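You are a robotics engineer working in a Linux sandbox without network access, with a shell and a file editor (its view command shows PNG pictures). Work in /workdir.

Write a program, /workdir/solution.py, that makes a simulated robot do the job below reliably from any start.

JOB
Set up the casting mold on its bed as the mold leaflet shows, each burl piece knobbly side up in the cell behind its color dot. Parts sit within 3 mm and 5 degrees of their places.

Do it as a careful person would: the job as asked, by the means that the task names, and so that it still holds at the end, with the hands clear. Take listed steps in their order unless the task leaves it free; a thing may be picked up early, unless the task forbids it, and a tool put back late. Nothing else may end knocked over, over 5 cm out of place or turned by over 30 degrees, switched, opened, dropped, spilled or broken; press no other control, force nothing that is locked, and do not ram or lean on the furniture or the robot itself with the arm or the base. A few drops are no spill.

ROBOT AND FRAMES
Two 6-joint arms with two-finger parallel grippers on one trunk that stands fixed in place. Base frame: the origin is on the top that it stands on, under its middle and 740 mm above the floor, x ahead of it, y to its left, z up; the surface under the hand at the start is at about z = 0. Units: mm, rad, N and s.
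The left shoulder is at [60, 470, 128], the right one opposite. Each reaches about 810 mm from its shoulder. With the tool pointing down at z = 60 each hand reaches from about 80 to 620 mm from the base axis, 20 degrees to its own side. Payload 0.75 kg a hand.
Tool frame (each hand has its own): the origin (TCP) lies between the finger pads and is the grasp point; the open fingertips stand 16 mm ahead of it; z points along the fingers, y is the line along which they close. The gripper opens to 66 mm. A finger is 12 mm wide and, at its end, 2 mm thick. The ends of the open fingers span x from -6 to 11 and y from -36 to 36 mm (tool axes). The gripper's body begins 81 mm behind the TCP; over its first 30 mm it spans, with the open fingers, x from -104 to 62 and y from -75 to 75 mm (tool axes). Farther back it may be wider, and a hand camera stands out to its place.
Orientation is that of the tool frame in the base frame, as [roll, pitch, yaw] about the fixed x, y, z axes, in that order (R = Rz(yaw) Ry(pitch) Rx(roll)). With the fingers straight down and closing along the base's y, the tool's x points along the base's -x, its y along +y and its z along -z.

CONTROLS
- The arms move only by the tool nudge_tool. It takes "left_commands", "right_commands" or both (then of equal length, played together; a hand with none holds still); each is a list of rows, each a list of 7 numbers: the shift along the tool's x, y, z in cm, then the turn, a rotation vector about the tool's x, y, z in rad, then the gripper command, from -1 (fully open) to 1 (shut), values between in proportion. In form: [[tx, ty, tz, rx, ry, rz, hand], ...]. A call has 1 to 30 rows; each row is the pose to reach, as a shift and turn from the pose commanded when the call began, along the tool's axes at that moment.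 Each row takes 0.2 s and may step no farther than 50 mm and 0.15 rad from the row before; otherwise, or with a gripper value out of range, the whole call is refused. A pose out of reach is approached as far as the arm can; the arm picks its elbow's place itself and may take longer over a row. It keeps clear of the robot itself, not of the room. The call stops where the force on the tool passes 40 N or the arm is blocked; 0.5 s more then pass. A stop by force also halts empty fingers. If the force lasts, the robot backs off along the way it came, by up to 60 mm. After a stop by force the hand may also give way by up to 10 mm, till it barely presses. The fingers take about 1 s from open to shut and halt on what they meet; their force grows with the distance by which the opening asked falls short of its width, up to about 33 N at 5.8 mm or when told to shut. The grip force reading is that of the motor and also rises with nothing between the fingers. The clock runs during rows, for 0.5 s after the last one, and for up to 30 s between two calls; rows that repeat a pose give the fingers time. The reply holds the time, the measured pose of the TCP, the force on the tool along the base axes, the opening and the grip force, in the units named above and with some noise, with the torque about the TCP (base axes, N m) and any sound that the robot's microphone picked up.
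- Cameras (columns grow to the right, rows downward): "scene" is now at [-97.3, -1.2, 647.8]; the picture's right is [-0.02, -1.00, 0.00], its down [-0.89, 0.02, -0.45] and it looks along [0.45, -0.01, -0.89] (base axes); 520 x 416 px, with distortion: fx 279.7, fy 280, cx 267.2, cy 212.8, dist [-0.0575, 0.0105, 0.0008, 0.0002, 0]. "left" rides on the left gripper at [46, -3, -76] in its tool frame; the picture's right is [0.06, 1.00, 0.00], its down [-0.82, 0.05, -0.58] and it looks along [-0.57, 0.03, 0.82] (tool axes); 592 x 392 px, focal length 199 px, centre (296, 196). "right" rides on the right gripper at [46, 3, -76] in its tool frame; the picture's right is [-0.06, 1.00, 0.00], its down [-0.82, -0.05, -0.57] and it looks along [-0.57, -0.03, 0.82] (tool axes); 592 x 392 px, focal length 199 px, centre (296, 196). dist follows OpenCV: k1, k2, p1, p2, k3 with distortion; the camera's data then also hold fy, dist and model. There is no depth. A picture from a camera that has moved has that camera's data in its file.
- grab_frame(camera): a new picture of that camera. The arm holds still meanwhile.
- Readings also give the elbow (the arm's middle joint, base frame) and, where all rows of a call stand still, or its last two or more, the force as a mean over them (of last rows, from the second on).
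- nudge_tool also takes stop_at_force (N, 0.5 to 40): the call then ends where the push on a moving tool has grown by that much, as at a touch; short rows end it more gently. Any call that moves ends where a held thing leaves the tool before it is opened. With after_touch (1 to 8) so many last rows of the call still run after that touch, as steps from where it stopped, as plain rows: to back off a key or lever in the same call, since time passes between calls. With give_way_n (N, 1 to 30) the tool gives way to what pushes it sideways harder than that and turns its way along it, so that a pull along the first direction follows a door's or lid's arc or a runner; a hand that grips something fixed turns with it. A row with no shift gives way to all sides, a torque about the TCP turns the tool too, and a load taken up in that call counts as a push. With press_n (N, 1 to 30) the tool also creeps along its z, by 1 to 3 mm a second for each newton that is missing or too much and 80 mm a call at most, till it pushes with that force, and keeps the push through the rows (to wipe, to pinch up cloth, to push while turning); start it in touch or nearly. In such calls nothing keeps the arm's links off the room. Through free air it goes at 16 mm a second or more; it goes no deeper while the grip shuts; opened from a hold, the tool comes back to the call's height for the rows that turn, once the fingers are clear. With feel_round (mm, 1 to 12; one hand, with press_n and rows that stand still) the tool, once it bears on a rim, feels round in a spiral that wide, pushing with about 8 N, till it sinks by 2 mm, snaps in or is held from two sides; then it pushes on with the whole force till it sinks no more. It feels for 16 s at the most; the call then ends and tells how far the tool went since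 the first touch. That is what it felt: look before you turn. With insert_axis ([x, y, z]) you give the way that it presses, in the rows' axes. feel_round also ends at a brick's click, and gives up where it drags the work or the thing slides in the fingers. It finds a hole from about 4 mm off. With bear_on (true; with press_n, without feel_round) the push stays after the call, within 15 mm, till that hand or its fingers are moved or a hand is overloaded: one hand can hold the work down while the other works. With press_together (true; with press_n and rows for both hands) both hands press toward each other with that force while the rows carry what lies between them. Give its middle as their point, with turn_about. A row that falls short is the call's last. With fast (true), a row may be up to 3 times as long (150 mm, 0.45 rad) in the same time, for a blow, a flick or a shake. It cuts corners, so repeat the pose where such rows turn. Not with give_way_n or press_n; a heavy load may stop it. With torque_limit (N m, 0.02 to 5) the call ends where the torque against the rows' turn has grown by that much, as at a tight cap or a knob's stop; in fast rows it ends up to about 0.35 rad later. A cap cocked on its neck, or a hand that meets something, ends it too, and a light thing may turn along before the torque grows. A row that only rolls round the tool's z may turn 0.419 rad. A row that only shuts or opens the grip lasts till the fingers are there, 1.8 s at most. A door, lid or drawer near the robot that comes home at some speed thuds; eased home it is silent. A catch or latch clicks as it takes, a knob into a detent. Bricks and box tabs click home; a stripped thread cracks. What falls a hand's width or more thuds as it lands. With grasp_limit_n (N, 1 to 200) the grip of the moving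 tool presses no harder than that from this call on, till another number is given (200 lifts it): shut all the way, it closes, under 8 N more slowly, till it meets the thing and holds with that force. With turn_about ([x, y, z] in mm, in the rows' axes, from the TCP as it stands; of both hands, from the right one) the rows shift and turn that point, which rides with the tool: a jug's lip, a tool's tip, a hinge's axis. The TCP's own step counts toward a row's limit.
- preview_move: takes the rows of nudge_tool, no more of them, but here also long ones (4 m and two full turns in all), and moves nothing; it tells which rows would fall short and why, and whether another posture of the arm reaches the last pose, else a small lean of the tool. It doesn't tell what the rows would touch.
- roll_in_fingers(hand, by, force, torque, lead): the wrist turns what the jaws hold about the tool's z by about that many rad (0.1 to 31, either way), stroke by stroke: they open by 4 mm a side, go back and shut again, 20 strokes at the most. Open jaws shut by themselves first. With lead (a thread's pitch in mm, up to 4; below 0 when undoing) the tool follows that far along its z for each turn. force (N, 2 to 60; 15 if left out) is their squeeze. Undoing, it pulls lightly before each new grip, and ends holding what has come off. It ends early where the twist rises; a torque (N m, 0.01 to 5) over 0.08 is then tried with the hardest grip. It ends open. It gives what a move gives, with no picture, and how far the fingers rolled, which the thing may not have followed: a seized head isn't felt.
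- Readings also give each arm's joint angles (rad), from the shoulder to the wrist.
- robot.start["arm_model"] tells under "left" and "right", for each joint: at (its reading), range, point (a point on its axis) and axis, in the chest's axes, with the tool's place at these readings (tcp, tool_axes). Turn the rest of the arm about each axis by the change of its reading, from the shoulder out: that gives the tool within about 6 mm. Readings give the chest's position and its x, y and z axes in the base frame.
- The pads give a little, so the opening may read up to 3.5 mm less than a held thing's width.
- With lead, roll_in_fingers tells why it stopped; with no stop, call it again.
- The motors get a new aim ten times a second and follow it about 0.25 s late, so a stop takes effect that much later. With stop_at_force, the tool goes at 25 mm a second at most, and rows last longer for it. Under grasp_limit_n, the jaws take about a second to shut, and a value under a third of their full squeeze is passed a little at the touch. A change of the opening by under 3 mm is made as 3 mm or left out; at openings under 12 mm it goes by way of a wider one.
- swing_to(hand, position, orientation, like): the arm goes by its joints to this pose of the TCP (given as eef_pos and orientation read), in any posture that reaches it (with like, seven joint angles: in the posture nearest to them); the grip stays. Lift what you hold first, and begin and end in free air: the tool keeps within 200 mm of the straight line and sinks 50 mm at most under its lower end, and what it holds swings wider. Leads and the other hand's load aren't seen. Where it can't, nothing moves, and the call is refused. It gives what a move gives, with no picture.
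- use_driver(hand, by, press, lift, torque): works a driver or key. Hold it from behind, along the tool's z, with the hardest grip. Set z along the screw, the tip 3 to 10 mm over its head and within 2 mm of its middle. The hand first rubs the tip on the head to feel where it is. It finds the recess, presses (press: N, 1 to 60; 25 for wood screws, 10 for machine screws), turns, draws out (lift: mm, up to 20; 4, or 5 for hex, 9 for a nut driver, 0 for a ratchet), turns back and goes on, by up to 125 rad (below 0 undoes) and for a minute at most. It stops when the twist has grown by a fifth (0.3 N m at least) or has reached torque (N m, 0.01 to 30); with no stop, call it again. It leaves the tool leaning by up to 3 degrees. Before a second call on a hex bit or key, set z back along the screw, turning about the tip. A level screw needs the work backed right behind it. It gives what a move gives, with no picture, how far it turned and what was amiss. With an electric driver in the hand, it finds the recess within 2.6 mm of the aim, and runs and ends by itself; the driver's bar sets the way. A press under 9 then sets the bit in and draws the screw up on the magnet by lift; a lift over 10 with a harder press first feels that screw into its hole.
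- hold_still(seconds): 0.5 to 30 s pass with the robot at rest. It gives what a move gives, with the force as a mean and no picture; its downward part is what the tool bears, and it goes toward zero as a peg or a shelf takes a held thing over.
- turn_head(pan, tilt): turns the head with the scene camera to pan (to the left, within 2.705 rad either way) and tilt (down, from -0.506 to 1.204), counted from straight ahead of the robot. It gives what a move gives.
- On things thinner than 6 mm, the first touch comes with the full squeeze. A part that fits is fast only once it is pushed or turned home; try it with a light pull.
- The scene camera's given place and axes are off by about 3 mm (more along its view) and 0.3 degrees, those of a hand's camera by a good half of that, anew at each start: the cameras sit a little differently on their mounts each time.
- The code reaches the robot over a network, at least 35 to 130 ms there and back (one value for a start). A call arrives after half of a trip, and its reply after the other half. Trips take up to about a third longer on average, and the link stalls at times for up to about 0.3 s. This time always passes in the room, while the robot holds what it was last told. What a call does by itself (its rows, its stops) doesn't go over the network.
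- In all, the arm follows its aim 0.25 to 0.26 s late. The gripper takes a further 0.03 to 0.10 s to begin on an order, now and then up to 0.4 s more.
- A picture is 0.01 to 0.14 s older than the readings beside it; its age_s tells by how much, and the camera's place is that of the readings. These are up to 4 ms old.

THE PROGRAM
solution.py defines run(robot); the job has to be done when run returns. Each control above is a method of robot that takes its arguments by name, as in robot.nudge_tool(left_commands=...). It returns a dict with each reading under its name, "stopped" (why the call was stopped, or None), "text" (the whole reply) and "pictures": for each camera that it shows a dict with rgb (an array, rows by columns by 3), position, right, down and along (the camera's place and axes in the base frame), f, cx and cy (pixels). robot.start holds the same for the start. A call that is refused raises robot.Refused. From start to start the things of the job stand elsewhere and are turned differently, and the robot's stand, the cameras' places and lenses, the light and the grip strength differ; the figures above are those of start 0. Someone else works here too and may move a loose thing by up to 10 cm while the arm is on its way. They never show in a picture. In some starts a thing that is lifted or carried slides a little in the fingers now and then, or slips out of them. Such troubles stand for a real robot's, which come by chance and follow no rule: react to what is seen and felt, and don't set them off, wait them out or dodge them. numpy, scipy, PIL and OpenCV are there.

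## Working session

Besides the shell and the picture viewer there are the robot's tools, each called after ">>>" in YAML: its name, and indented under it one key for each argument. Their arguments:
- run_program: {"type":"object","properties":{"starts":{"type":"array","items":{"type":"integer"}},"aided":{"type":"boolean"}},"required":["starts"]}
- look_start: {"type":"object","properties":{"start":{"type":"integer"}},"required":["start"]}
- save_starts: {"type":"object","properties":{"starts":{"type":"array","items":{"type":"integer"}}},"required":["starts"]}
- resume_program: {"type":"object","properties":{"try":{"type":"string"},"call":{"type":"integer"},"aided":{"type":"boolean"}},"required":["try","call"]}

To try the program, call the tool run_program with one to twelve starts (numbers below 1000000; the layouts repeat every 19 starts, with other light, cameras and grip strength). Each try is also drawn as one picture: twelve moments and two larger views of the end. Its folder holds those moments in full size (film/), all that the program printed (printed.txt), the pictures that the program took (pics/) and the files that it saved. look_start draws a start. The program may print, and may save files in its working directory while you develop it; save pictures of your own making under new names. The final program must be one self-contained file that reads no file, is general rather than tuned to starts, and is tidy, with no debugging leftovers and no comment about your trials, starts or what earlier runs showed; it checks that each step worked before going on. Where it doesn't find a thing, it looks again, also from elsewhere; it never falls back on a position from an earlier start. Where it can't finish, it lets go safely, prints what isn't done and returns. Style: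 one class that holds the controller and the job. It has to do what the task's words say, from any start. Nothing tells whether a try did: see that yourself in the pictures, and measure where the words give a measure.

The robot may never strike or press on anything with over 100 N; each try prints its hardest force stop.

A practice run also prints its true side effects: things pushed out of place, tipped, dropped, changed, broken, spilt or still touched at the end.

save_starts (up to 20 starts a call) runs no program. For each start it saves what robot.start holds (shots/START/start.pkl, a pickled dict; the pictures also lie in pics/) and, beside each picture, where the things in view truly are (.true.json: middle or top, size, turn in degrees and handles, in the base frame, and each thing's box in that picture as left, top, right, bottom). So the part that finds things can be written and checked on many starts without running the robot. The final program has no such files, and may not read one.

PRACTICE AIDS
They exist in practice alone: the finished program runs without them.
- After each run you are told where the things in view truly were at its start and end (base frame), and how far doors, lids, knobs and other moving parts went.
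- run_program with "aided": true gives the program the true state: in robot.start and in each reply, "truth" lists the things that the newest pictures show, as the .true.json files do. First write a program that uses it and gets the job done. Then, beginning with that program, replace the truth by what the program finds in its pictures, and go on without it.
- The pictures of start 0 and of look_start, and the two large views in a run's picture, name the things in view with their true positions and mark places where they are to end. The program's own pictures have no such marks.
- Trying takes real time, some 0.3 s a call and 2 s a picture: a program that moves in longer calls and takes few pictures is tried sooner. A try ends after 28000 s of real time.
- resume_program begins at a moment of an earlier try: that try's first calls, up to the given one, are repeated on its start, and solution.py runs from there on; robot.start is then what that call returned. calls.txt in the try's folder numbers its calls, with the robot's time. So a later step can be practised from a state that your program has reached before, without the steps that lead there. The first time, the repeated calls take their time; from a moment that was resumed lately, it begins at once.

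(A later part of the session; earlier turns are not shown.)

```bash
cd /workdir && cat src/a_vision.py
```

```text
"""Set up the casting mold: two walls, four dividers, three burl pieces, two yokes.

The scene camera finds the parts roughly. The hand cameras fit box models of the bed and the
parts to the edges in their pictures; each view of the bed also calibrates that arm. A part is
measured in the fingers, steered over its seat, felt into it and checked there by a picture.
Lengths are in mm, angles in rad, and poses are 4 x 4 matrices in the base frame.
"""
from types import SimpleNamespace as Record

import cv2
import numpy as np
from scipy.spatial.transform import Rotation

PI = np.pi
HANDS = ('left', 'right')


# ------------------------------------------------------------------ poses

def pose(position=(0, 0, 0), rotation=None):
    result = np.eye(4)
    result[:3, 3] = position
    if rotation is not None:
        result[:3, :3] = rotation
    return result


def shift(x=0, y=0, z=0):
    return pose((x, y, z))


def turn(x=0, y=0, z=0):
    """The pose that turns by this rotation vector."""
    return pose(rotation=cv2.Rodrigues(np.array([x, y, z], float))[0])


def inverse(frame):
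    return pose(-frame[:3, :3].T @ frame[:3, 3], frame[:3, :3].T)


def carry(frame, points):
    """Points that are given in a frame, in the axes that the frame is given in."""
    return np.asarray(points) @ frame[:3, :3].T + frame[:3, 3]


def motion(twist, pivot=(0, 0, 0)):
    """The rigid motion that turns by twist[3:] about the pivot and shifts by twist[:3]."""
    return pose(np.add(pivot, twist[:3])) @ turn(*twist[3:]) @ pose(np.negative(pivot))


def offset(frame, origin):
    """The twist about its own origin that takes one pose (origin) to another (frame)."""
    rotation = Rotation.from_matrix(frame[:3, :3] @ origin[:3, :3].T)
    return np.r_[frame[:3, 3] - origin[:3, 3], rotation.as_rotvec()]


def spread(sigmas, frame=None):
    """The covariance of a twist whose six sigmas are given along a frame's axes."""
    axes = np.eye(6) if frame is None else np.kron(np.eye(2), frame[:3, :3])
    return (axes * np.square(sigmas)) @ axes.T


# ------------------------------------------------------------------ the things of the job

MAT, SLATE, WHITE, RED = (95, 130, 105), (72, 75, 80), (225, 239, 242), (190, 70, 55)
BLUE, ORANGE, PURPLE = (66, 124, 185), (195, 130, 55), (130, 88, 170)
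MAT_TOP, RACK_FLOOR, GROOVE_FLOOR, BED_TOP = 1.1, 5, 8.4, 14.1
WALL_Y, SLOT_X, CELL_X, NOTCH_X = 41, (-57, -19, 19, 57), (-38, 0, 38), 73
WALL_HEIGHT, NOTCH_FLOOR, YOKE_LEG = 46, 41, 23


def creases(boxes, step):
    """Points along the creases of a union of boxes, and the direction of the crease at each."""
    grid = [np.unique(boxes[:, axis]) for axis in range(3)]
    cells = np.stack(np.meshgrid(*[(g[1:] + g[:-1]) / 2 for g in grid], indexing='ij'), -1)
    cells = cells[..., None, :]
    solid = np.pad(((cells > boxes[..., 0]) & (cells < boxes[..., 1])).all(-1).any(-1), 1)
    points, directions = [], []
    for a, b, c in ((0, 1, 2), (1, 2, 0), (2, 0, 1)):
        bend = np.diff(np.diff(solid.transpose(a, b, c).astype(int), axis=1), axis=2) != 0
        for j, k in zip(*np.nonzero(bend.any(0))):
            for low, high in grid[a][np.flatnonzero(np.diff(bend[:, j, k]))].reshape(-1, 2):
                count = max(1, int((high - low - 1) / step))
                line = np.zeros((count, 3))
                line[:, a] = (low + high) / 2 + (np.arange(count) - (count - 1) / 2) * step
                line[:, b], line[:, c] = grid[b][j], grid[c][k]
                points.append(line)
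                directions.append(np.tile(np.eye(3)[a], (count, 1)))
    return np.vstack(points), np.vstack(directions)


def make_shape(kind, colour, boxes, dots=(), step=2.0):
    """A model made of boxes, long along its x and standing on its z = 0, with dots on top."""
    boxes = np.array(boxes, float).reshape(-1, 3, 2)
    points, directions = creases(boxes, step)
    low, high = boxes[..., 0].min(0), boxes[..., 1].max(0)
    angles = np.linspace(0, 2 * PI, 32, endpoint=False)
    rim = np.c_[np.cos(angles), np.sin(angles), 0 * angles]
    for x, y, radius, _ in dots:
        points = np.vstack([points, rim * radius + (x, y, high[2] + .4)])
        directions = np.vstack([directions, np.cross((0, 0, 1), rim)])
    corners = np.array([(x, y, z) for x in (low[0], high[0]) for y in (low[1], high[1])
                        for z in (low[2], high[2])])
    return Record(kind=kind, colour=np.array(colour, float), boxes=boxes, dots=dots,
                  points=points, directions=directions, corners=corners, size=high - low,
                  middle=(low + high) / 2)


def make_bed():
    lands = ((-75, -WALL_Y - 6.5), (-WALL_Y + 6.5, WALL_Y - 6.5), (WALL_Y + 6.5, 70))
    boxes = [(-110, 110, -75, 70, MAT_TOP, GROOVE_FLOOR)]
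    boxes += [(-110, 110, *land, MAT_TOP, BED_TOP) for land in lands]
    boxes += [(*end, -75, 70, MAT_TOP, BED_TOP) for end in ((-110, -85.5), (85.5, 110))]
    dots = [(x, -62, 8, colour) for x, colour in zip(CELL_X, (BLUE, ORANGE, PURPLE))]
    return make_shape('bed', SLATE, boxes, dots, step=3.0)


def make_wall():
    """The slots are in the wall's +y face."""
    inner, outer = NOTCH_X - 7.5, NOTCH_X + 7.5
    cuts = [-85, -outer, -inner, *(x + s for x in SLOT_X for s in (-4.5, 4.5)), inner, outer, 85]
    boxes = [(*land, -6, 6, 0, WALL_HEIGHT) for land in np.reshape(cuts, (-1, 2))]
    boxes += [(-inner, inner, -6, 2, 0, WALL_HEIGHT), (-85, -inner, -6, 6, 0, NOTCH_FLOOR),
              (inner, 85, -6, 6, 0, NOTCH_FLOOR)]
    return make_shape('wall', WHITE, boxes)


BED, WALL = make_bed(), make_wall()
DIVIDER = make_shape('divider', WHITE, [(-38.5, 38.5, -4, 4, 0, 39)], step=1.5)  # up to its bevel
YOKE = make_shape('yoke', RED, [(-57, 57, -7, 7, YOKE_LEG, 40), (-57, -48, -7, 7, 0, 40),
                                (48, 57, -7, 7, 0, 40)])
BURLS = [make_shape('burl', colour, [(-29, 29, -12.5, 12.5, 0, 31)])
         for colour in (BLUE, ORANGE, PURPLE)]


def ends_only(shape):
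    """The shape with only the creases that run across it, closely dotted."""
    points, directions = creases(shape.boxes, .5)
    keep = directions[:, 1] != 0
    return Record(**{**vars(shape), 'points': points[keep], 'directions': directions[keep]})


def about_middle(shape, rotation):
    """A rotation of a shape about its middle, as a pose in the shape's frame."""
    return pose(shape.middle) @ rotation @ pose(-shape.middle)


def resting(shape, quarters):
    """The shape on the plane z = 0, rolled by so many quarter turns about its length."""
    height = shape.size[1 if quarters % 2 else 2]
    return shift(z=height / 2) @ turn(x=quarters * PI / 2) @ pose(-shape.middle)


# ------------------------------------------------------------------ pictures

def hue(rgb):
    light = np.log(np.maximum(rgb, 8))
    return light[..., ::2] - light[..., 1:2]


def make_view(picture):
    """A picture without distortion and colour cast, with its camera's pose as it is read."""
    lens = np.array([[picture['f'], 0, picture['cx']],
                     [0, picture.get('fy', picture['f']), picture['cy']], [0, 0, 1]], float)
    rgb = picture['rgb']
    if 'dist' in picture:
        rgb = cv2.undistort(rgb, lens, np.array(picture['dist'], float))
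    else:
        lens[:2, 2] -= .5
    image = rgb.astype(np.float32)
    red, green, blue = image.transpose(2, 0, 1)
    mat = (green > 1.15 * red) & (green > 1.08 * blue) & (green > 60)
    if mat.sum() > 1500:
        image *= (MAT / np.median(image[mat], axis=0)).astype(np.float32)
    axes = np.array([picture['right'], picture['down'], picture['along']]).T
    return Record(image=image, focal=np.diag(lens)[:2], centre=lens[:2, 2],
                  camera=pose(picture['position'], Rotation.from_matrix(axes).as_matrix()),
                  clear=np.ones(image.shape[:2], np.float32))


def mask_fingers(view, gap):
    """Mark the part of a hand camera's picture that the fingers cover."""
    shut = np.array([(0, 152), (-85, 189), (-132, 184), (-180, 215), (-195, 310), (-330, 395),
                     (-42, 395), (-31, 370), (-2, 190)])
    wide = np.array([(-69, 148), (-235, 184), (-297, 177), (-380, 200), (-400, 310), (-500, 395),
                     (-183, 395), (-135, 340), (-67, 170)])
    outline = shut + (wide - shut) * gap / 66
    cover = np.zeros(view.clear.shape, np.uint8)
    for side in (1, -1):
        cv2.fillPoly(cover, [np.int32(outline * (side, 1) + (view.centre[0], 0))], 1)
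    dark = cv2.GaussianBlur(view.image.max(2), (0, 0), 1) < 80
    cover = cv2.erode(cover, np.ones((17, 17))) | (cv2.dilate(cover, np.ones((27, 27))) & dark)
    view.clear = 1 - cv2.dilate(cover, np.ones((3, 3))).astype(np.float32)


def project(view, points):
    """Pixels and depths of points."""
    local = carry(inverse(view.camera), points)
    depth = np.maximum(local[..., 2:], 1e-3)
    return local[..., :2] / depth * view.focal + view.centre, depth[..., 0]


def rays(view, pixels):
    local = np.c_[(pixels - view.centre) / view.focal, np.ones(len(pixels))]
    return local @ view.camera[:3, :3].T


def at_height(view, pixels, height):
    """The points at a height that these pixels look at."""
    ray, eye = rays(view, pixels), view.camera[:3, 3]
    return eye + ray * ((height - eye[2]) / np.minimum(ray[:, 2], -1e-3))[:, None]


def sample(image, pixels, how=cv2.INTER_LINEAR):
    """The image's values at a 2D array of pixels; zero outside of it."""
    return cv2.remap(image, pixels.astype(np.float32), None, how)


def trace(view, pixels, bodies):
    """Depth and expected colour at these pixels."""
    ray = rays(view, pixels)
    depth, colour = np.full(len(ray), 1e6), np.tile(np.array(MAT, float), (len(ray), 1))
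    for body in bodies:
        outline, ahead = project(view, carry(body.pose, body.shape.corners))
        near = np.arange(len(ray))
        if ahead.min() > 1:
            near = near[((pixels >= outline.min(0)) & (pixels <= outline.max(0))).all(1)]
        eye = carry(inverse(body.pose), view.camera[:3, 3])
        local = ray[near] @ body.pose[:3, :3] + 1e-9
        low, high = ((body.shape.boxes[..., k] - eye).T[:, :, None] / local.T[:, None]
                     for k in (0, 1))
        entry = np.minimum(low, high)
        inside = entry.max(0)
        inside[(inside > np.maximum(low, high).min(0)) | (inside < 0)] = 2e6
        hit = np.flatnonzero(inside.min(0) < depth[near])
        box = inside[:, hit].argmin(0)
        depth[near[hit]] = inside[box, hit]
        upward = np.abs(body.pose[2, entry[:, box, hit].argmax(0)])
        colour[near[hit]] = body.shape.colour * (.55 + .45 * upward[:, None])
        spot = eye + local[hit] * inside[box, hit, None]
        for x, y, radius, paint in body.shape.dots:
            colour[near[hit[np.hypot(spot[:, 0] - x, spot[:, 1] - y) < radius]]] = paint
    return depth, colour


def visible_edges(view, targets, bodies):
    """The targets' crease points that should show as a clean step of colour."""
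    points = np.vstack([carry(t.pose, t.shape.points) for t in targets])
    points[:, 2] = np.maximum(points[:, 2], MAT_TOP)
    along = np.vstack([t.shape.directions @ t.pose[:3, :3].T for t in targets])
    pixels, depth = project(view, points)
    tangent = project(view, points + .1 * along)[0] - pixels
    length = np.linalg.norm(tangent, axis=1)
    inside = (pixels > 3).all(1) & (pixels < np.array(view.clear.shape[::-1]) - 4).all(1)
    keep = np.flatnonzero(inside & (depth > 15) & (length * depth > .02 * view.focal[0]))
    keep = keep[trace(view, pixels[keep], bodies)[0] > depth[keep] - 1.5]
    normals = tangent[keep, ::-1] * (1, -1) / length[keep, None]
    across = pixels[keep] + np.array([-2.2, -.3, .3, 2.2])[:, None, None] * normals
    colours = trace(view, across.reshape(-1, 2), bodies)[1].reshape(4, -1, 3)
    steps = np.diff(colours, axis=0)
    size = np.linalg.norm(steps, axis=2)
    column, row = across.round().astype(int).transpose(2, 0, 1)
    good = (size[1] > 20) & (size[0] < 10) & (size[2] < 10) & view.clear[row, column].all(0)
    keep = keep[good]
    return Record(points=points[keep], pixels=pixels[keep], normals=normals[good],
                  contrast=steps[1, good],
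                  tint=np.linalg.norm(hue(colours[2, good]) - hue(colours[1, good]), axis=1))


def edge_finder(view, edges, reach):
    """A function from shifts along the edges' normals to the way left to the nearest real edge."""
    ticks = np.arange(-2 * reach - 3, 2 * reach + 4) / 2
    line = edges.pixels[:, None] + ticks[:, None] * edges.normals[:, None]
    side = edges.normals[:, None, ::-1] * (1, -1)
    profile = sum(sample(view.image, line + k * side, cv2.INTER_CUBIC) for k in (-1, 0, 1)) / 3
    change = profile[:, 4:] - profile[:, :-4]
    expected = np.linalg.norm(edges.contrast, axis=1)[:, None]
    step = np.einsum('nsc,nc->ns', change, edges.contrast / expected)
    before, here, after = step[:, :-2], step[:, 1:-1], step[:, 2:]
    clear, hues = sample(view.clear, line) > .5, hue(profile)
    tint = np.linalg.norm(hues[:, 6:] - hues[:, :-6], axis=2)
    peak = ((here >= before) & (here > after) & (here > .2 * expected)
            & (here > .6 * np.linalg.norm(change[:, 1:-1], axis=2))
            & (tint >= .22 * edges.tint[:, None]) & clear[:, 5:-1] & clear[:, 1:-5])
    ticks = ticks[3:-3]
    place = ticks + .25 * (before - after) / np.minimum(before - 2 * here + after, -1e-6)
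    left = np.maximum.accumulate(np.where(peak, place, -1e3), axis=1)
    right = np.minimum.accumulate(np.where(peak, place, 1e3)[:, ::-1], axis=1)[:, ::-1]
    nearest = np.where(ticks - left < right - ticks, left, right)
    rows = np.arange(len(nearest))
    return lambda s: nearest[rows, np.clip(2 * (s + reach) + .5, 0, 4 * reach).astype(int)] - s


def align(view, targets, bodies, pivot, prior, noise=.7):
    """The twist about the pivot that lays the targets' edges on those of the picture.

    prior is the covariance of that twist. The result holds the twist, its covariance, and how
    many edge points were expected and matched.
    """
    stiffness = np.linalg.inv(prior)
    twist, moved = np.zeros(6), Record(**vars(view))
    for limit in (45, 6, 3):
        moved.camera = inverse(motion(twist, pivot)) @ view.camera
        edges = visible_edges(moved, targets, bodies)
        if len(edges.pixels) < 10:
            return Record(twist=np.zeros(6), spread=prior, expected=0, matched=0, share=0)
        local = carry(inverse(moved.camera), edges.points)
        pull = edges.normals * view.focal / local[:, 2:]
        pull = np.c_[pull, -(pull * local[:, :2]).sum(1) / local[:, 2]] @ moved.camera[:3, :3].T
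        jacobian = np.c_[pull, np.cross(edges.points - pivot, pull)]
        sigma = np.sqrt(np.einsum('ni,ij,nj->n', jacobian, prior, jacobian))
        reach = int(np.clip(3.5 * np.percentile(sigma, 80) + 2, 3, limit))
        way_left = edge_finder(moved, edges, reach)
        steps = np.zeros((1, 6))
        if reach > 6:
            draws = np.random.default_rng(0).multivariate_normal(twist, 2 * prior, 60 * reach)
            votes = np.exp(-np.square(way_left(draws @ jacobian.T) / (1 + reach / 8))).sum(1)
            steps = np.vstack([steps, draws[np.argsort(-votes)[:12]]])
        for width in np.geomspace(1 + reach / 5, .8, 7):
            miss = way_left(steps @ jacobian.T)
            weighted = jacobian.T / (noise * (1 + np.square(miss / width)))[:, None] ** 2
            hessian = weighted @ jacobian + stiffness
            force = weighted @ miss[..., None] - stiffness @ (twist + steps)[..., None]
            steps = steps + np.linalg.solve(hessian, force)[..., 0]
        matched = np.exp(-np.square(way_left(steps @ jacobian.T) / 1.2)).sum(1)
        total = twist + steps
        best = np.argmax(matched - .5 * np.einsum('ni,ij,nj->n', total, stiffness, total))
        twist = total[best]
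    return Record(twist=twist, spread=np.linalg.inv(hessian[best]), expected=len(edges.pixels),
                  matched=matched[best], share=matched[best] / len(edges.pixels))


def paint_map(view, colour):
    """For each pixel, how much it looks like a lit top face of this colour on the mat."""
    axis = np.subtract(colour, MAT)
    share = (view.image - np.float32(MAT)) @ axis / (axis @ axis)
    stray = np.linalg.norm(hue(view.image) - hue(colour), axis=2)
    stray /= .55 * np.linalg.norm(hue(MAT) - hue(colour))
    return np.float32(np.clip(np.minimum(share, 2.4 - share), 0, 1) * np.exp(-stray ** 4))


def silhouette(view, body):
    """A mask of the body's bounding box in the picture."""
    mask = np.zeros(view.clear.shape, np.uint8)
    pixels = project(view, carry(body.pose, body.shape.corners))[0].clip(-5e3, 5e3)
    return cv2.fillConvexPoly(mask, cv2.convexHull(np.int32(pixels.round())), 1)


def top_pattern(shape, quarters):
    """42 points along the top of a resting shape, then 48 points just round it."""
    ends = carry(resting(shape, quarters), shape.boxes.transpose(0, 2, 1))
    low, high = ends.min(1), ends.max(1)
    spots = np.random.default_rng(0).uniform(low.min(0) - 9, high.max(0) + 9, (3000, 3))
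    outside = np.maximum(low - spots[:, None], spots[:, None] - high)[..., :2].max(2)
    distance = outside.min(1)
    spots[:, 2] = np.where(outside <= np.maximum(distance, 0)[:, None], high[:, 2], 0).max(1)
    inner = spots[distance < -1][:42]
    return np.vstack([inner[inner[:, 0].argsort()], spots[(distance > 3) & (distance < 8)][:48]])


def search_top(view, paint, seeds, shape, quarters, floor_at):
    """The best score and pose of a resting shape whose top is centred on one of the seeds."""
    rest = resting(shape, quarters)
    height = carry(rest, shape.corners)[:, 2].max()
    floor = floor_at(at_height(view, seeds, height + BED_TOP))
    feet = at_height(view, seeds, height + floor) - (0, 0, height)
    pattern = top_pattern(shape, quarters)
    lopsided = shape is YOKE and quarters % 2
    best = Record(score=-2, pose=None)
    for yaw in np.arange(0, 2 * PI if lopsided else PI, 5 / shape.size[0]):
        seen = sample(paint, project(view, feet[:, None] + carry(turn(z=yaw), pattern))[0])
        thirds = seen[:, :42].reshape(-1, 3, 14).mean(2)
        scores = (thirds.min(1) + thirds.mean(1)) / 2 - seen[:, 42:].mean(1)
        if scores.max() > best.score:
            best = Record(score=scores.max(), pose=pose(feet[scores.argmax()]) @ turn(z=yaw) @ rest)
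    return best


def seeds_in(view, paint, stride):
    """Pixels of this paint that look at the part of the table that the arms work on."""
    pixels = np.argwhere(paint > .45)[:, ::-1]
    pixels = pixels[(pixels @ (1, 2 if stride > 2 else 1)) % stride == 0].astype(float)
    spots = at_height(view, pixels, 30)
    return pixels[(spots[:, 0] > -40) & (spots[:, 0] < 680) & (np.abs(spots[:, 1]) < 530)]


def find_bed(view):
    """The bed's pose in the scene camera's picture, or None."""
    paint = paint_map(view, SLATE)
    seeds = seeds_in(view, cv2.blur(paint, (21, 21)) * .8, 5)
    if not len(seeds):
        return None
    rough = search_top(view, paint, seeds, BED, 0, lambda spots: np.full(len(spots), MAT_TOP))
    fits = []
    for yaw in (0, PI):
        bed = Record(shape=BED, pose=rough.pose @ about_middle(BED, turn(z=yaw)))
        fit = align(view, [bed], [bed], bed.pose[:3, 3], spread((6, 6, .01, 1e-4, 1e-4, .05)))
        bed.pose = motion(fit.twist, bed.pose[:3, 3]) @ bed.pose
        dots = project(view, carry(bed.pose, [(x, y, BED_TOP) for x, y, _, _ in BED.dots]))[0]
        shown = [sample(paint_map(view, dot[3]), pixel[None, None]).item()
                 for dot, pixel in zip(BED.dots, dots)]
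        fits.append((np.median(shown) * fit.share, bed.pose))
    score, found = max(fits, key=lambda item: item[0])
    return found if score > .2 else None


def find_leaflets(view):
    """A mask of the big white sheets, and the foot line of the nearest one as two points."""
    white = np.uint8(paint_map(view, WHITE) > .4)
    _, labels, stats, middles = cv2.connectedComponentsWithStats(white)
    sheets, feet = np.zeros_like(white), []
    for label in 1 + np.flatnonzero(stats[1:, cv2.CC_STAT_AREA] > 1500):
        pixels = np.argwhere(labels == label)[:, ::-1]
        if at_height(view, pixels.astype(float), 0)[:, 0].max() < 750:
            continue
        lowest = np.array([(u, pixels[pixels[:, 0] == u, 1].max() + .5)
                           for u in np.unique(pixels[:, 0])])
        spots = at_height(view, lowest, 0)[:, :2]
        first, second = np.random.default_rng(0).choice(spots, (2, 300))
        normals = (second - first)[:, ::-1] * (1, -1) + 1e-6
        normals /= np.linalg.norm(normals, axis=1)[:, None]
        normals *= np.sign(normals[:, :1])
        behind = np.einsum('kni,ki->kn', spots - first[:, None], normals)
        best = ((np.abs(behind) < 5).sum(1) * (normals[:, 0] > .5)).argmax()
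        ends = spots[np.abs(behind[best]) < 5][[0, -1]]
        pixels = pixels[(at_height(view, pixels, 0)[:, :2] - first[best]) @ normals[best] > -4]
        cv2.fillConvexPoly(sheets, cv2.convexHull(np.int32(pixels)), 1)
        feet.append(ends)
    return sheets, feet
```

```bash
cd /workdir && cat src/b_arm.py && sed -n 1,330p src/c_job.py
```

```text
# ------------------------------------------------------------------ arms

UPPER_ARM, ELBOW_OFFSET, FOREARM, HAND_LENGTH = 300, 59.5, 300, 199.8
JOINT_LOW, JOINT_HIGH = (-3, -1.75, .1, -2.2, .3, -2.95), (3, 1.17, 2.9, 2.2, 2.15, 2.95)
FRICTION_LAG = np.array([1.8, 10, 5.5, 2, 2, 2]) * 1e-3
DOWN = turn(y=PI)
FINGERTIP, FULL_GAP, TRAVEL_HEIGHT = 16, 66, 92
CAMERA_MOUNT = {'left': shift(46.4, -2.8, -76) @ turn(-.4901, -.4618, 1.4598),
                'right': shift(46.4, 2.8, -76) @ turn(-.4691, -.4980, 1.5744)}

# Errors of an arm: joint offsets, two sags, its base, its camera's mount, and a local remainder.
ARM_SIGMAS = np.r_[[.03] * 6, [.008] * 2, [3] * 3, [.003] * 3, [.5] * 3, [.002] * 3,
                   [.5] * 3, [.002] * 3]
LOCAL = slice(20, 26)


def tool_pose(shoulder, angles):
    waist, lift, elbow, roll, bend, spin = angles
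    return (pose(shoulder) @ turn(z=waist) @ turn(y=lift) @ shift(ELBOW_OFFSET, 0, UPPER_ARM)
            @ turn(y=elbow) @ shift(z=FOREARM) @ turn(z=roll) @ turn(y=bend) @ turn(z=spin)
            @ shift(z=HAND_LENGTH))


def wrist_of(shoulder, tool):
    return tool[:3, 3] - HAND_LENGTH * tool[:3, 2] - shoulder


def joint_angles(shoulder, tool):
    wrist = wrist_of(shoulder, tool)
    upper, skew = np.hypot(UPPER_ARM, ELBOW_OFFSET), np.arctan2(ELBOW_OFFSET, UPPER_ARM)
    cosine = (wrist @ wrist - upper ** 2 - FOREARM ** 2) / (2 * upper * FOREARM)
    fold = np.arccos(np.clip(cosine, -1, .997))
    waist = np.arctan2(wrist[1], wrist[0])
    lift = (np.arctan2(np.hypot(*wrist[:2]), wrist[2]) - skew
            - np.arctan2(FOREARM * np.sin(fold), upper + FOREARM * np.cos(fold)))
    rest = (turn(z=waist) @ turn(y=lift + fold + skew))[:3, :3].T @ tool[:3, :3]
    return np.array([waist, lift, fold + skew, np.arctan2(rest[1, 2], rest[0, 2]),
                     np.arccos(np.clip(rest[2, 2], -1, 1)), np.arctan2(rest[2, 1], -rest[2, 0])])


def true_tool(arm, reading, errors=None):
    """Where the tool is when it reads like this."""
    errors = arm.errors if errors is None else errors
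    angles = joint_angles(arm.shoulder, reading)
    plain = tool_pose(arm.shoulder, angles)
    sag = np.hypot(*wrist_of(arm.shoulder, reading)[:2]) / 500, np.sin(angles[1] + angles[2])
    angles += errors[:6]
    angles[1:3] += errors[6:8] * sag
    return (motion(errors[8:14], (300, 0, 0)) @ tool_pose(arm.shoulder, angles)
            @ inverse(plain) @ reading @ motion(errors[LOCAL]))


def true_camera(arm, reading, errors=None):
    errors = arm.errors if errors is None else errors
    return true_tool(arm, reading, errors) @ CAMERA_MOUNT[arm.name] @ motion(errors[14:20])


def reading_for(arm, tool):
    """What the arm has to read for its tool to be at this pose."""
    reading = tool
    for _ in range(4):
        reading = reading @ inverse(true_tool(arm, reading)) @ tool
    return reading


def hand_points(gap):
    """Points on the fingers and the gripper's body, in the tool's frame."""
    points = [(x, y, z) for x in np.linspace(-104, 62, 7) for y in np.linspace(-75, 75, 6)
              for z in (-81, -125)]
    points += [(x, y, -68) for x in (35, 60) for y in (-20, 20)]
    for back in (0, 5, 10, 16, 24, 34, 46, 60, 75):
        width, thickness = 5 + .28 * back, 2 + .33 * back
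        points += [(x, side * (gap / 2 + y), FINGERTIP - back) for side in (1, -1)
                   for x in (-width, 0, width) for y in (0, thickness)]
    return np.array(points)


def distances(points, body):
    """From each point to the body; negative inside it."""
    local = carry(inverse(body.pose), points)[:, None]
    outside = np.maximum(body.shape.boxes[..., 0] - local, local - body.shape.boxes[..., 1])
    return (np.linalg.norm(np.maximum(outside, 0), axis=2) + np.minimum(outside.max(2), 0)).min(1)


def raised(frame, height):
    return shift(z=height) @ frame


# ------------------------------------------------------------------ the job

LEAN = .17  # by how much a part is leant as it enters its seat
TOUCH, PRESS = 2.5, 7  # the pushes (N) that tell a touch and that bring a part home


class Trouble(Exception):
    """A step did not work."""


class MoldSetter:
    """The controller of both arms, and the job that they do."""

    def __init__(self, robot):
        self.robot = robot
        self.arms = [self.make_arm(name) for name in HANDS]
        self.note(robot.start)
        self.bed = None
        self.seats = []
        self.parts = [Record(shape=shape, pose=None, guesses=[], seat=None)
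                      for shape in [WALL] * 2 + [DIVIDER] * 4 + BURLS + [YOKE] * 2]
        self.leaflets = []
        self.scene = None

    # -------------------------------------------------------------- moving

    def make_arm(self, name):
        start = self.robot.start
        reading = self.read_pose(start, name)
        shoulder = np.add(start['arm_model'][name]['point'][1], start['chest position'])
        return Record(name=name, shoulder=shoulder, command=reading, reading=reading,
                      errors=np.zeros(len(ARM_SIGMAS)), spread=np.diag(ARM_SIGMAS ** 2),
                      last_look=reading, lag=np.array([0, -.012, -.005, 0, 0, 0]),
                      heading=np.zeros(6), grip=-1.0, held=None, hold=None, width=0,
                      drags=[2], parked=False)

    @staticmethod
    def read_pose(reply, name):
        rotation = Rotation.from_euler('xyz', reply[name + '_orientation']).as_matrix()
        return pose(reply[name + '_eef_pos'], rotation)

    def note(self, reply):
        for arm in self.arms:
            arm.reading = self.read_pose(reply, arm.name)
            arm.tool = true_tool(arm, arm.reading)
            arm.gap = reply[arm.name + '_finger_gap']
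            arm.push = reply[arm.name + '_wrist_force'][2]
            if arm.held:
                arm.held.pose = arm.tool @ arm.hold

    def play(self, arm, commands, **options):
        """Send the tool's command through these poses."""
        path = [arm.command]
        for command in commands:
            start, step = path[-1], offset(command, path[-1])
            count = int(max(np.linalg.norm(step[:3]) / 48, np.linalg.norm(step[3:]) / .145)) + 1
            path += [motion(step * (k + 1) / count, start[:3, 3]) @ start for k in range(count)]
        for first in range(1, len(path), 30):
            steps = [offset(inverse(arm.command) @ command, np.eye(4))
                     for command in path[first:first + 30]]
            rows = [[*(step[:3] / 10).tolist(), *step[3:].tolist(), arm.grip] for step in steps]
            try:
                reply = self.robot.nudge_tool(**{arm.name + '_commands': rows}, **options)
            except self.robot.Refused as refusal:
                raise Trouble(f'a move was refused: {refusal}')
            arm.command = arm.command @ motion(steps[-1])
            self.note(reply)
            if reply['stopped']:
                arm.command, arm.heading = arm.reading, np.zeros(6)
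                raise Trouble(f'the {arm.name} arm stopped: {reply["stopped"]}')
            if arm.held and arm.gap < arm.width - 4:
                raise Trouble(f'the {arm.held.shape.kind} has slipped out')

    @staticmethod
    def path(arm, start, goal, stride):
        """Poses along a straight line, with the wrist turning as its joints allow."""
        first, last = (joint_angles(arm.shoulder, end) for end in (start, goal))
        way = goal[:3, 3] - start[:3, 3]
        count = int(max(np.linalg.norm(way) / stride, np.abs(last - first).max() / .12)) + 1
        return [pose(start[:3, 3] + share * way,
                     tool_pose(arm.shoulder, first + share * (last - first))[:3, :3])
                for share in np.arange(1, count + 1) / count]

    def go(self, arm, goal, stride=30):
        """Move the tool through free air, allowing for the joints' sag and friction."""
        commands, previous = [], joint_angles(arm.shoulder, arm.reading)
        for waypoint in self.path(arm, arm.reading, reading_for(arm, goal), stride):
            angles = joint_angles(arm.shoulder, waypoint)
            moving = np.abs(angles - previous) > .12 * FRICTION_LAG + 3e-4
            arm.heading = np.where(moving, np.sign(angles - previous), arm.heading)
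            commands.append(tool_pose(arm.shoulder, angles + arm.lag + FRICTION_LAG * arm.heading))
            previous = angles
        arm.parked = False
        self.play(arm, commands)
        behind = joint_angles(arm.shoulder, arm.command) - joint_angles(arm.shoulder, arm.reading)
        arm.lag = np.clip(behind - FRICTION_LAG * arm.heading, -.07, .07)

    def creep(self, arm, *twists, pivot=(0, 0, 0)):
        """Add small twists to the command, one after the other, gently."""
        now, commands = joint_angles(arm.shoulder, arm.reading), []
        angles = joint_angles(arm.shoulder, arm.command)
        for twist in twists:
            goal = reading_for(arm, motion(twist, pivot) @ arm.tool)
            change = joint_angles(arm.shoulder, goal) - now
            count = 3 + int(np.abs(change).max() / .02)
            commands += [tool_pose(arm.shoulder, angles + change * (k + 1) / count)
                         for k in range(count)]
            angles = angles + change
        self.play(arm, commands + commands[-1:] * 2)

    def reach(self, arm, goal, within=1.5, tries=5, stride=30):
        """Go to a pose in free air and correct till the tool is there."""
        for _ in range(tries):
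            self.go(arm, goal, stride)
            miss = offset(goal, arm.tool)
            if np.linalg.norm(miss * (1, 1, .6, 100, 100, 100)) < within:
                return
        if np.linalg.norm(miss[:3]) > within + 4:
            raise Trouble(f'the {arm.name} arm does not get to its goal')

    @staticmethod
    def outline(arm):
        """Points on the hand and on what it holds, in the tool's frame."""
        held = [carry(arm.hold, arm.held.shape.corners)] if arm.held else []
        return np.vstack([hand_points(arm.gap), *held])

    def lowest(self, arm, tool):
        return carry(tool, self.outline(arm))[:, 2].min()

    def rise(self, arm):
        """Straight up, till everything on the table is passed over."""
        missing = TRAVEL_HEIGHT - self.lowest(arm, arm.tool)
        if missing > 12:
            self.go(arm, raised(arm.tool, missing), stride=12)

    def cross(self, arm, goal):
        """Up and across to a pose, or to over it, by a way that keeps off the leaflets."""
        self.rise(arm)
        goal = raised(goal, max(TRAVEL_HEIGHT - self.lowest(arm, goal), 0))
        points = self.outline(arm)
        enough = min(30, *(self.room(carry(end, points)) - 3 for end in (arm.tool, goal)))
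        direct = self.path(arm, arm.tool, goal, 20)
        routes = [[goal]] + [[shift(x) @ direct[int(share * len(direct))], goal]
                             for x in (-40, 40, -80, 80, -120, -160) for share in (.5, .25, .75)]

        def room_along(route):
            return min(enough, *(self.room(carry(tool, points))
                                 for start, end in zip([arm.tool] + route, route)
                                 for tool in self.path(arm, start, end, 20)))
        if room_along(routes[0]) < enough:
            routes = [max(routes, key=room_along)]
        for waypoint in routes[0]:
            self.go(arm, waypoint)

    def travel(self, arm, goal, within=3):
        """Up, across and down to a pose, with the other arm out of the way."""
        for other in self.arms:
            if other is not arm and not other.held:
                self.park(other)
        across = offset(goal, arm.tool)
        if np.hypot(*across[:2]) > 12 or np.linalg.norm(across[3:]) > .2:
            self.cross(arm, goal)
        self.reach(arm, goal, within, stride=15)

    def park(self, arm):
        if not arm.parked:
            self.cross(arm, shift(240, 500 * np.sign(arm.shoulder[1]), 170) @ DOWN)
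            arm.parked = True

    def set_gap(self, arm, gap):
        grip = float(np.clip(1 - gap / (FULL_GAP / 2), -1, 1))
        if abs(grip - arm.grip) > .01:
            arm.grip = grip
            self.play(arm, [arm.command] * 2)

    # -------------------------------------------------------------- seeing

    def bodies(self):
        return [self.bed] + [part for part in self.parts if part.pose is not None]

    def floor_at(self, spots):
        """The height of what a thing would stand on at these spots."""
        local = np.abs(carry(inverse(self.bed.pose), spots) - BED.middle)
        return np.where((local[:, :2] < BED.size[:2] / 2).all(1), BED_TOP, 0)

    def survey(self):
        """Find the bed, the leaflets and the loose parts with the scene camera."""
        for arm in self.arms:
            self.park(arm)
        self.robot.turn_head(pan=0, tilt=1.05)
        view = self.scene = make_view(self.robot.grab_frame(camera='scene')['pictures']['scene'])
        if self.bed is None:
            found = find_bed(view)
            if found is None:
                raise Trouble('the bed is not in sight')
            self.bed = Record(shape=BED, pose=found)
            self.seats = self.make_seats(found)
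        taken, self.leaflets = find_leaflets(view)
        for x, y, _, _ in BED.dots:
            dot = project(view, carry(self.bed.pose, (x, y, BED_TOP)))[0]
            cv2.circle(taken, tuple(int(u) for u in dot.round()), 3, 1, -1)
        for part in sorted(self.parts, key=lambda part: part.seat is None):
            if part.seat is None:
                self.spot(part, view, paint_map(view, part.shape.colour) * (1 - taken))
            if part.pose is not None:
                taken |= cv2.dilate(silhouette(view, part), np.ones((3, 3)))

    def spot(self, part, view, paint):
        """Guess a part's pose, standing and lying, from the best match of its top."""
        part.pose, part.guesses = None, []
        seeds = seeds_in(view, paint, 2)
        if len(seeds):
            rack = RACK_FLOOR if part.shape is DIVIDER else 0
            standing = search_top(view, paint, seeds, part.shape, 0,
                                  lambda spots: np.maximum(self.floor_at(spots), rack))
            if standing.score > .2:
                middle = carry(standing.pose, part.shape.middle)
                near = np.linalg.norm(at_height(view, seeds, middle[2]) - middle, axis=1) < 45
                lying = search_top(view, paint, seeds[near], part.shape, 1, self.floor_at)
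                prior = spread((5, 5, .1, 1e-3, 1e-3, 4 / part.shape.size[0]))
                part.guesses = [self.fit_part(view, part, guess.pose, prior).pose
                                for guess in (standing,)]
                part.pose = part.guesses[0]

    @staticmethod
    def make_seats(bed):
        """The places of the parts in the leaflet's order, each with its depth and a way to slide in.

        Walls slide outward, which leaves the dividers the most room. The others slide toward
        the middle, which does not tip the walls.
        """
        def seat(name, shape, x, y, z, yaw, depth, slide):
            return Record(name=name, shape=shape, part=None, depth=depth,
                          slide=bed[:3, :2] @ slide, pose=bed @ shift(x, y, z) @ turn(z=yaw))
        top = GROOVE_FLOOR + WALL_HEIGHT
        notch = GROOVE_FLOOR + NOTCH_FLOOR
        return ([seat(f'{name} wall', WALL, 0, y, GROOVE_FLOOR, yaw, BED_TOP - GROOVE_FLOOR,
                      (1, np.sign(y))) for name, y, yaw in (('near', -WALL_Y, 0), ('far', WALL_Y, PI))]
                + [seat(f'divider {k + 1}', DIVIDER, x, 0, BED_TOP, PI / 2, top - BED_TOP,
                        (-np.sign(x), 0)) for k, x in enumerate(SLOT_X)]
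                + [seat(f'{name} burl piece', shape, x, 0, BED_TOP, PI / 2, top - BED_TOP, (0, 0))
                   for name, shape, x in zip(('blue', 'orange', 'purple'), BURLS, CELL_X)]
                + [seat(f'{name} yoke', YOKE, x, 0, notch - YOKE_LEG, PI / 2, top - notch,
                        (-np.sign(x), 0)) for name, x in (('left', -NOTCH_X), ('right', NOTCH_X))])

    def look(self, arm):
        """Take a picture with a hand's camera, and calibrate the arm on the mold in it."""
        view = make_view(self.robot.grab_frame(camera=arm.name)['pictures'][arm.name])
        mask_fingers(view, arm.gap)
        kept = np.exp(-np.linalg.norm(offset(arm.reading, arm.last_look) * (1, 1, 1, 200, 200, 200))
                      / 150 - .02)
        arm.last_look = arm.reading
        arm.errors[LOCAL] *= kept
        arm.spread[LOCAL] *= kept
        arm.spread[:, LOCAL] *= kept
        arm.spread[LOCAL, LOCAL] += np.diag(ARM_SIGMAS[LOCAL] ** 2) * (1 - kept ** 2)
        self.place_camera(arm, view)
        view.agreement = self.calibrate(arm, view)
        return view

    @staticmethod
    def place_camera(arm, view):
        view.camera = true_camera(arm, arm.reading)
        arm.tool = true_tool(arm, arm.reading)
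        if arm.held:
            arm.held.pose = arm.tool @ arm.hold

    def calibrate(self, arm, view):
        """Update the arm's errors from the bed and the seated parts, as a Kalman filter does."""
        nudges = np.diag(ARM_SIGMAS * .01)
        gain = np.array([offset(true_camera(arm, arm.reading, arm.errors + nudge), view.camera)
                         for nudge in nudges]).T / np.diag(nudges)
        prior = gain @ arm.spread @ gain.T
        fixed = [self.bed] + [p for p in self.parts if p.seat and p.shape.kind in ('wall', 'divider')]
        fit = align(view, fixed, self.bodies(), view.camera[:3, 3], prior, noise=1)
        if fit.matched < 50 or fit.share < .5:
            return 0
        blend = arm.spread @ gain.T @ np.linalg.inv(prior)
        arm.errors = arm.errors - blend @ fit.twist
        arm.spread = arm.spread - blend @ (prior - fit.spread) @ blend.T
        self.place_camera(arm, view)
        return fit.share

    def fit_part(self, view, part, guess, prior, shape=None, pivot=None):
        """The pose near the guess at which the part fits the picture best."""
        trial = Record(shape=shape or part.shape, pose=guess)
        pivot = carry(guess, part.shape.middle) if pivot is None else pivot
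        others = [body for body in self.bodies() if body is not part]
        fit = align(view, [trial], [trial] + others, pivot, prior)
        fit.pose = motion(fit.twist, pivot) @ guess
        return fit

    def measure_held(self, arm, view):
        """Update the held part's pose in the tool. It can slide down and swing between the pads."""
        part = arm.held
        shape = part.shape if part.shape.kind in ('wall', 'burl') else ends_only(part.shape)
        level = np.cross(arm.tool[:3, 1], (0, 0, 1))
        level /= np.linalg.norm(level)
        pads = pose(rotation=np.c_[level, arm.tool[:3, 1], np.cross(level, arm.tool[:3, 1])])
        fits = [self.fit_part(view, part, part.pose, spread(sigmas, pads), shape, arm.tool[:3, 3])
                for sigmas in ((.5, .2, .4, .001, .006, .003), (1, .2, 5, .001, .08, .003))]
        fit = fits[int(fits[1].matched > 1.05 * fits[0].matched + 3)]
        if fit.share > .3:
            part.pose, arm.hold = fit.pose, inverse(arm.tool) @ fit.pose
        return fit.share > .3

    def identify(self, view, part):
        """Choose among a loose part's guesses and their flips. True if one fits the picture."""
        flips = [turn(), turn(z=PI)] if part.shape is WALL else [turn()]
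        guesses = [guess @ about_middle(part.shape, flip) for guess in part.guesses for flip in flips]
        prior = spread((6, 6, 1.5, .012, .012, 7 / part.shape.size[0]))
        fit = max((self.fit_part(view, part, guess, prior) for guess in guesses or [part.pose]),
                  key=lambda fit: fit.matched * fit.share ** 2)
        if fit.share < (.3 if part.shape.kind == 'burl' else .5) or fit.matched < 15:
            return False
        part.pose, part.guesses = fit.pose, []
        return True

    # -------------------------------------------------------------- planning

    @staticmethod
    def grasps(shape):
        """Ways to hold an upright part: the tool's pose in its frame, the width, and a cost."""
        depth, places = {'wall': (26, (0, -38, 38)), 'divider': (24, (5,)), 'yoke': (13, (12,)),
                         'burl': (12, (0,))}[shape.kind]
        for quarter in range(0, 4, 1 if shape.kind == 'burl' else 2):
            width = shape.size[1 - quarter % 2]
            for lean in np.radians((0, 10, 20, 30, -12, -24)):
```

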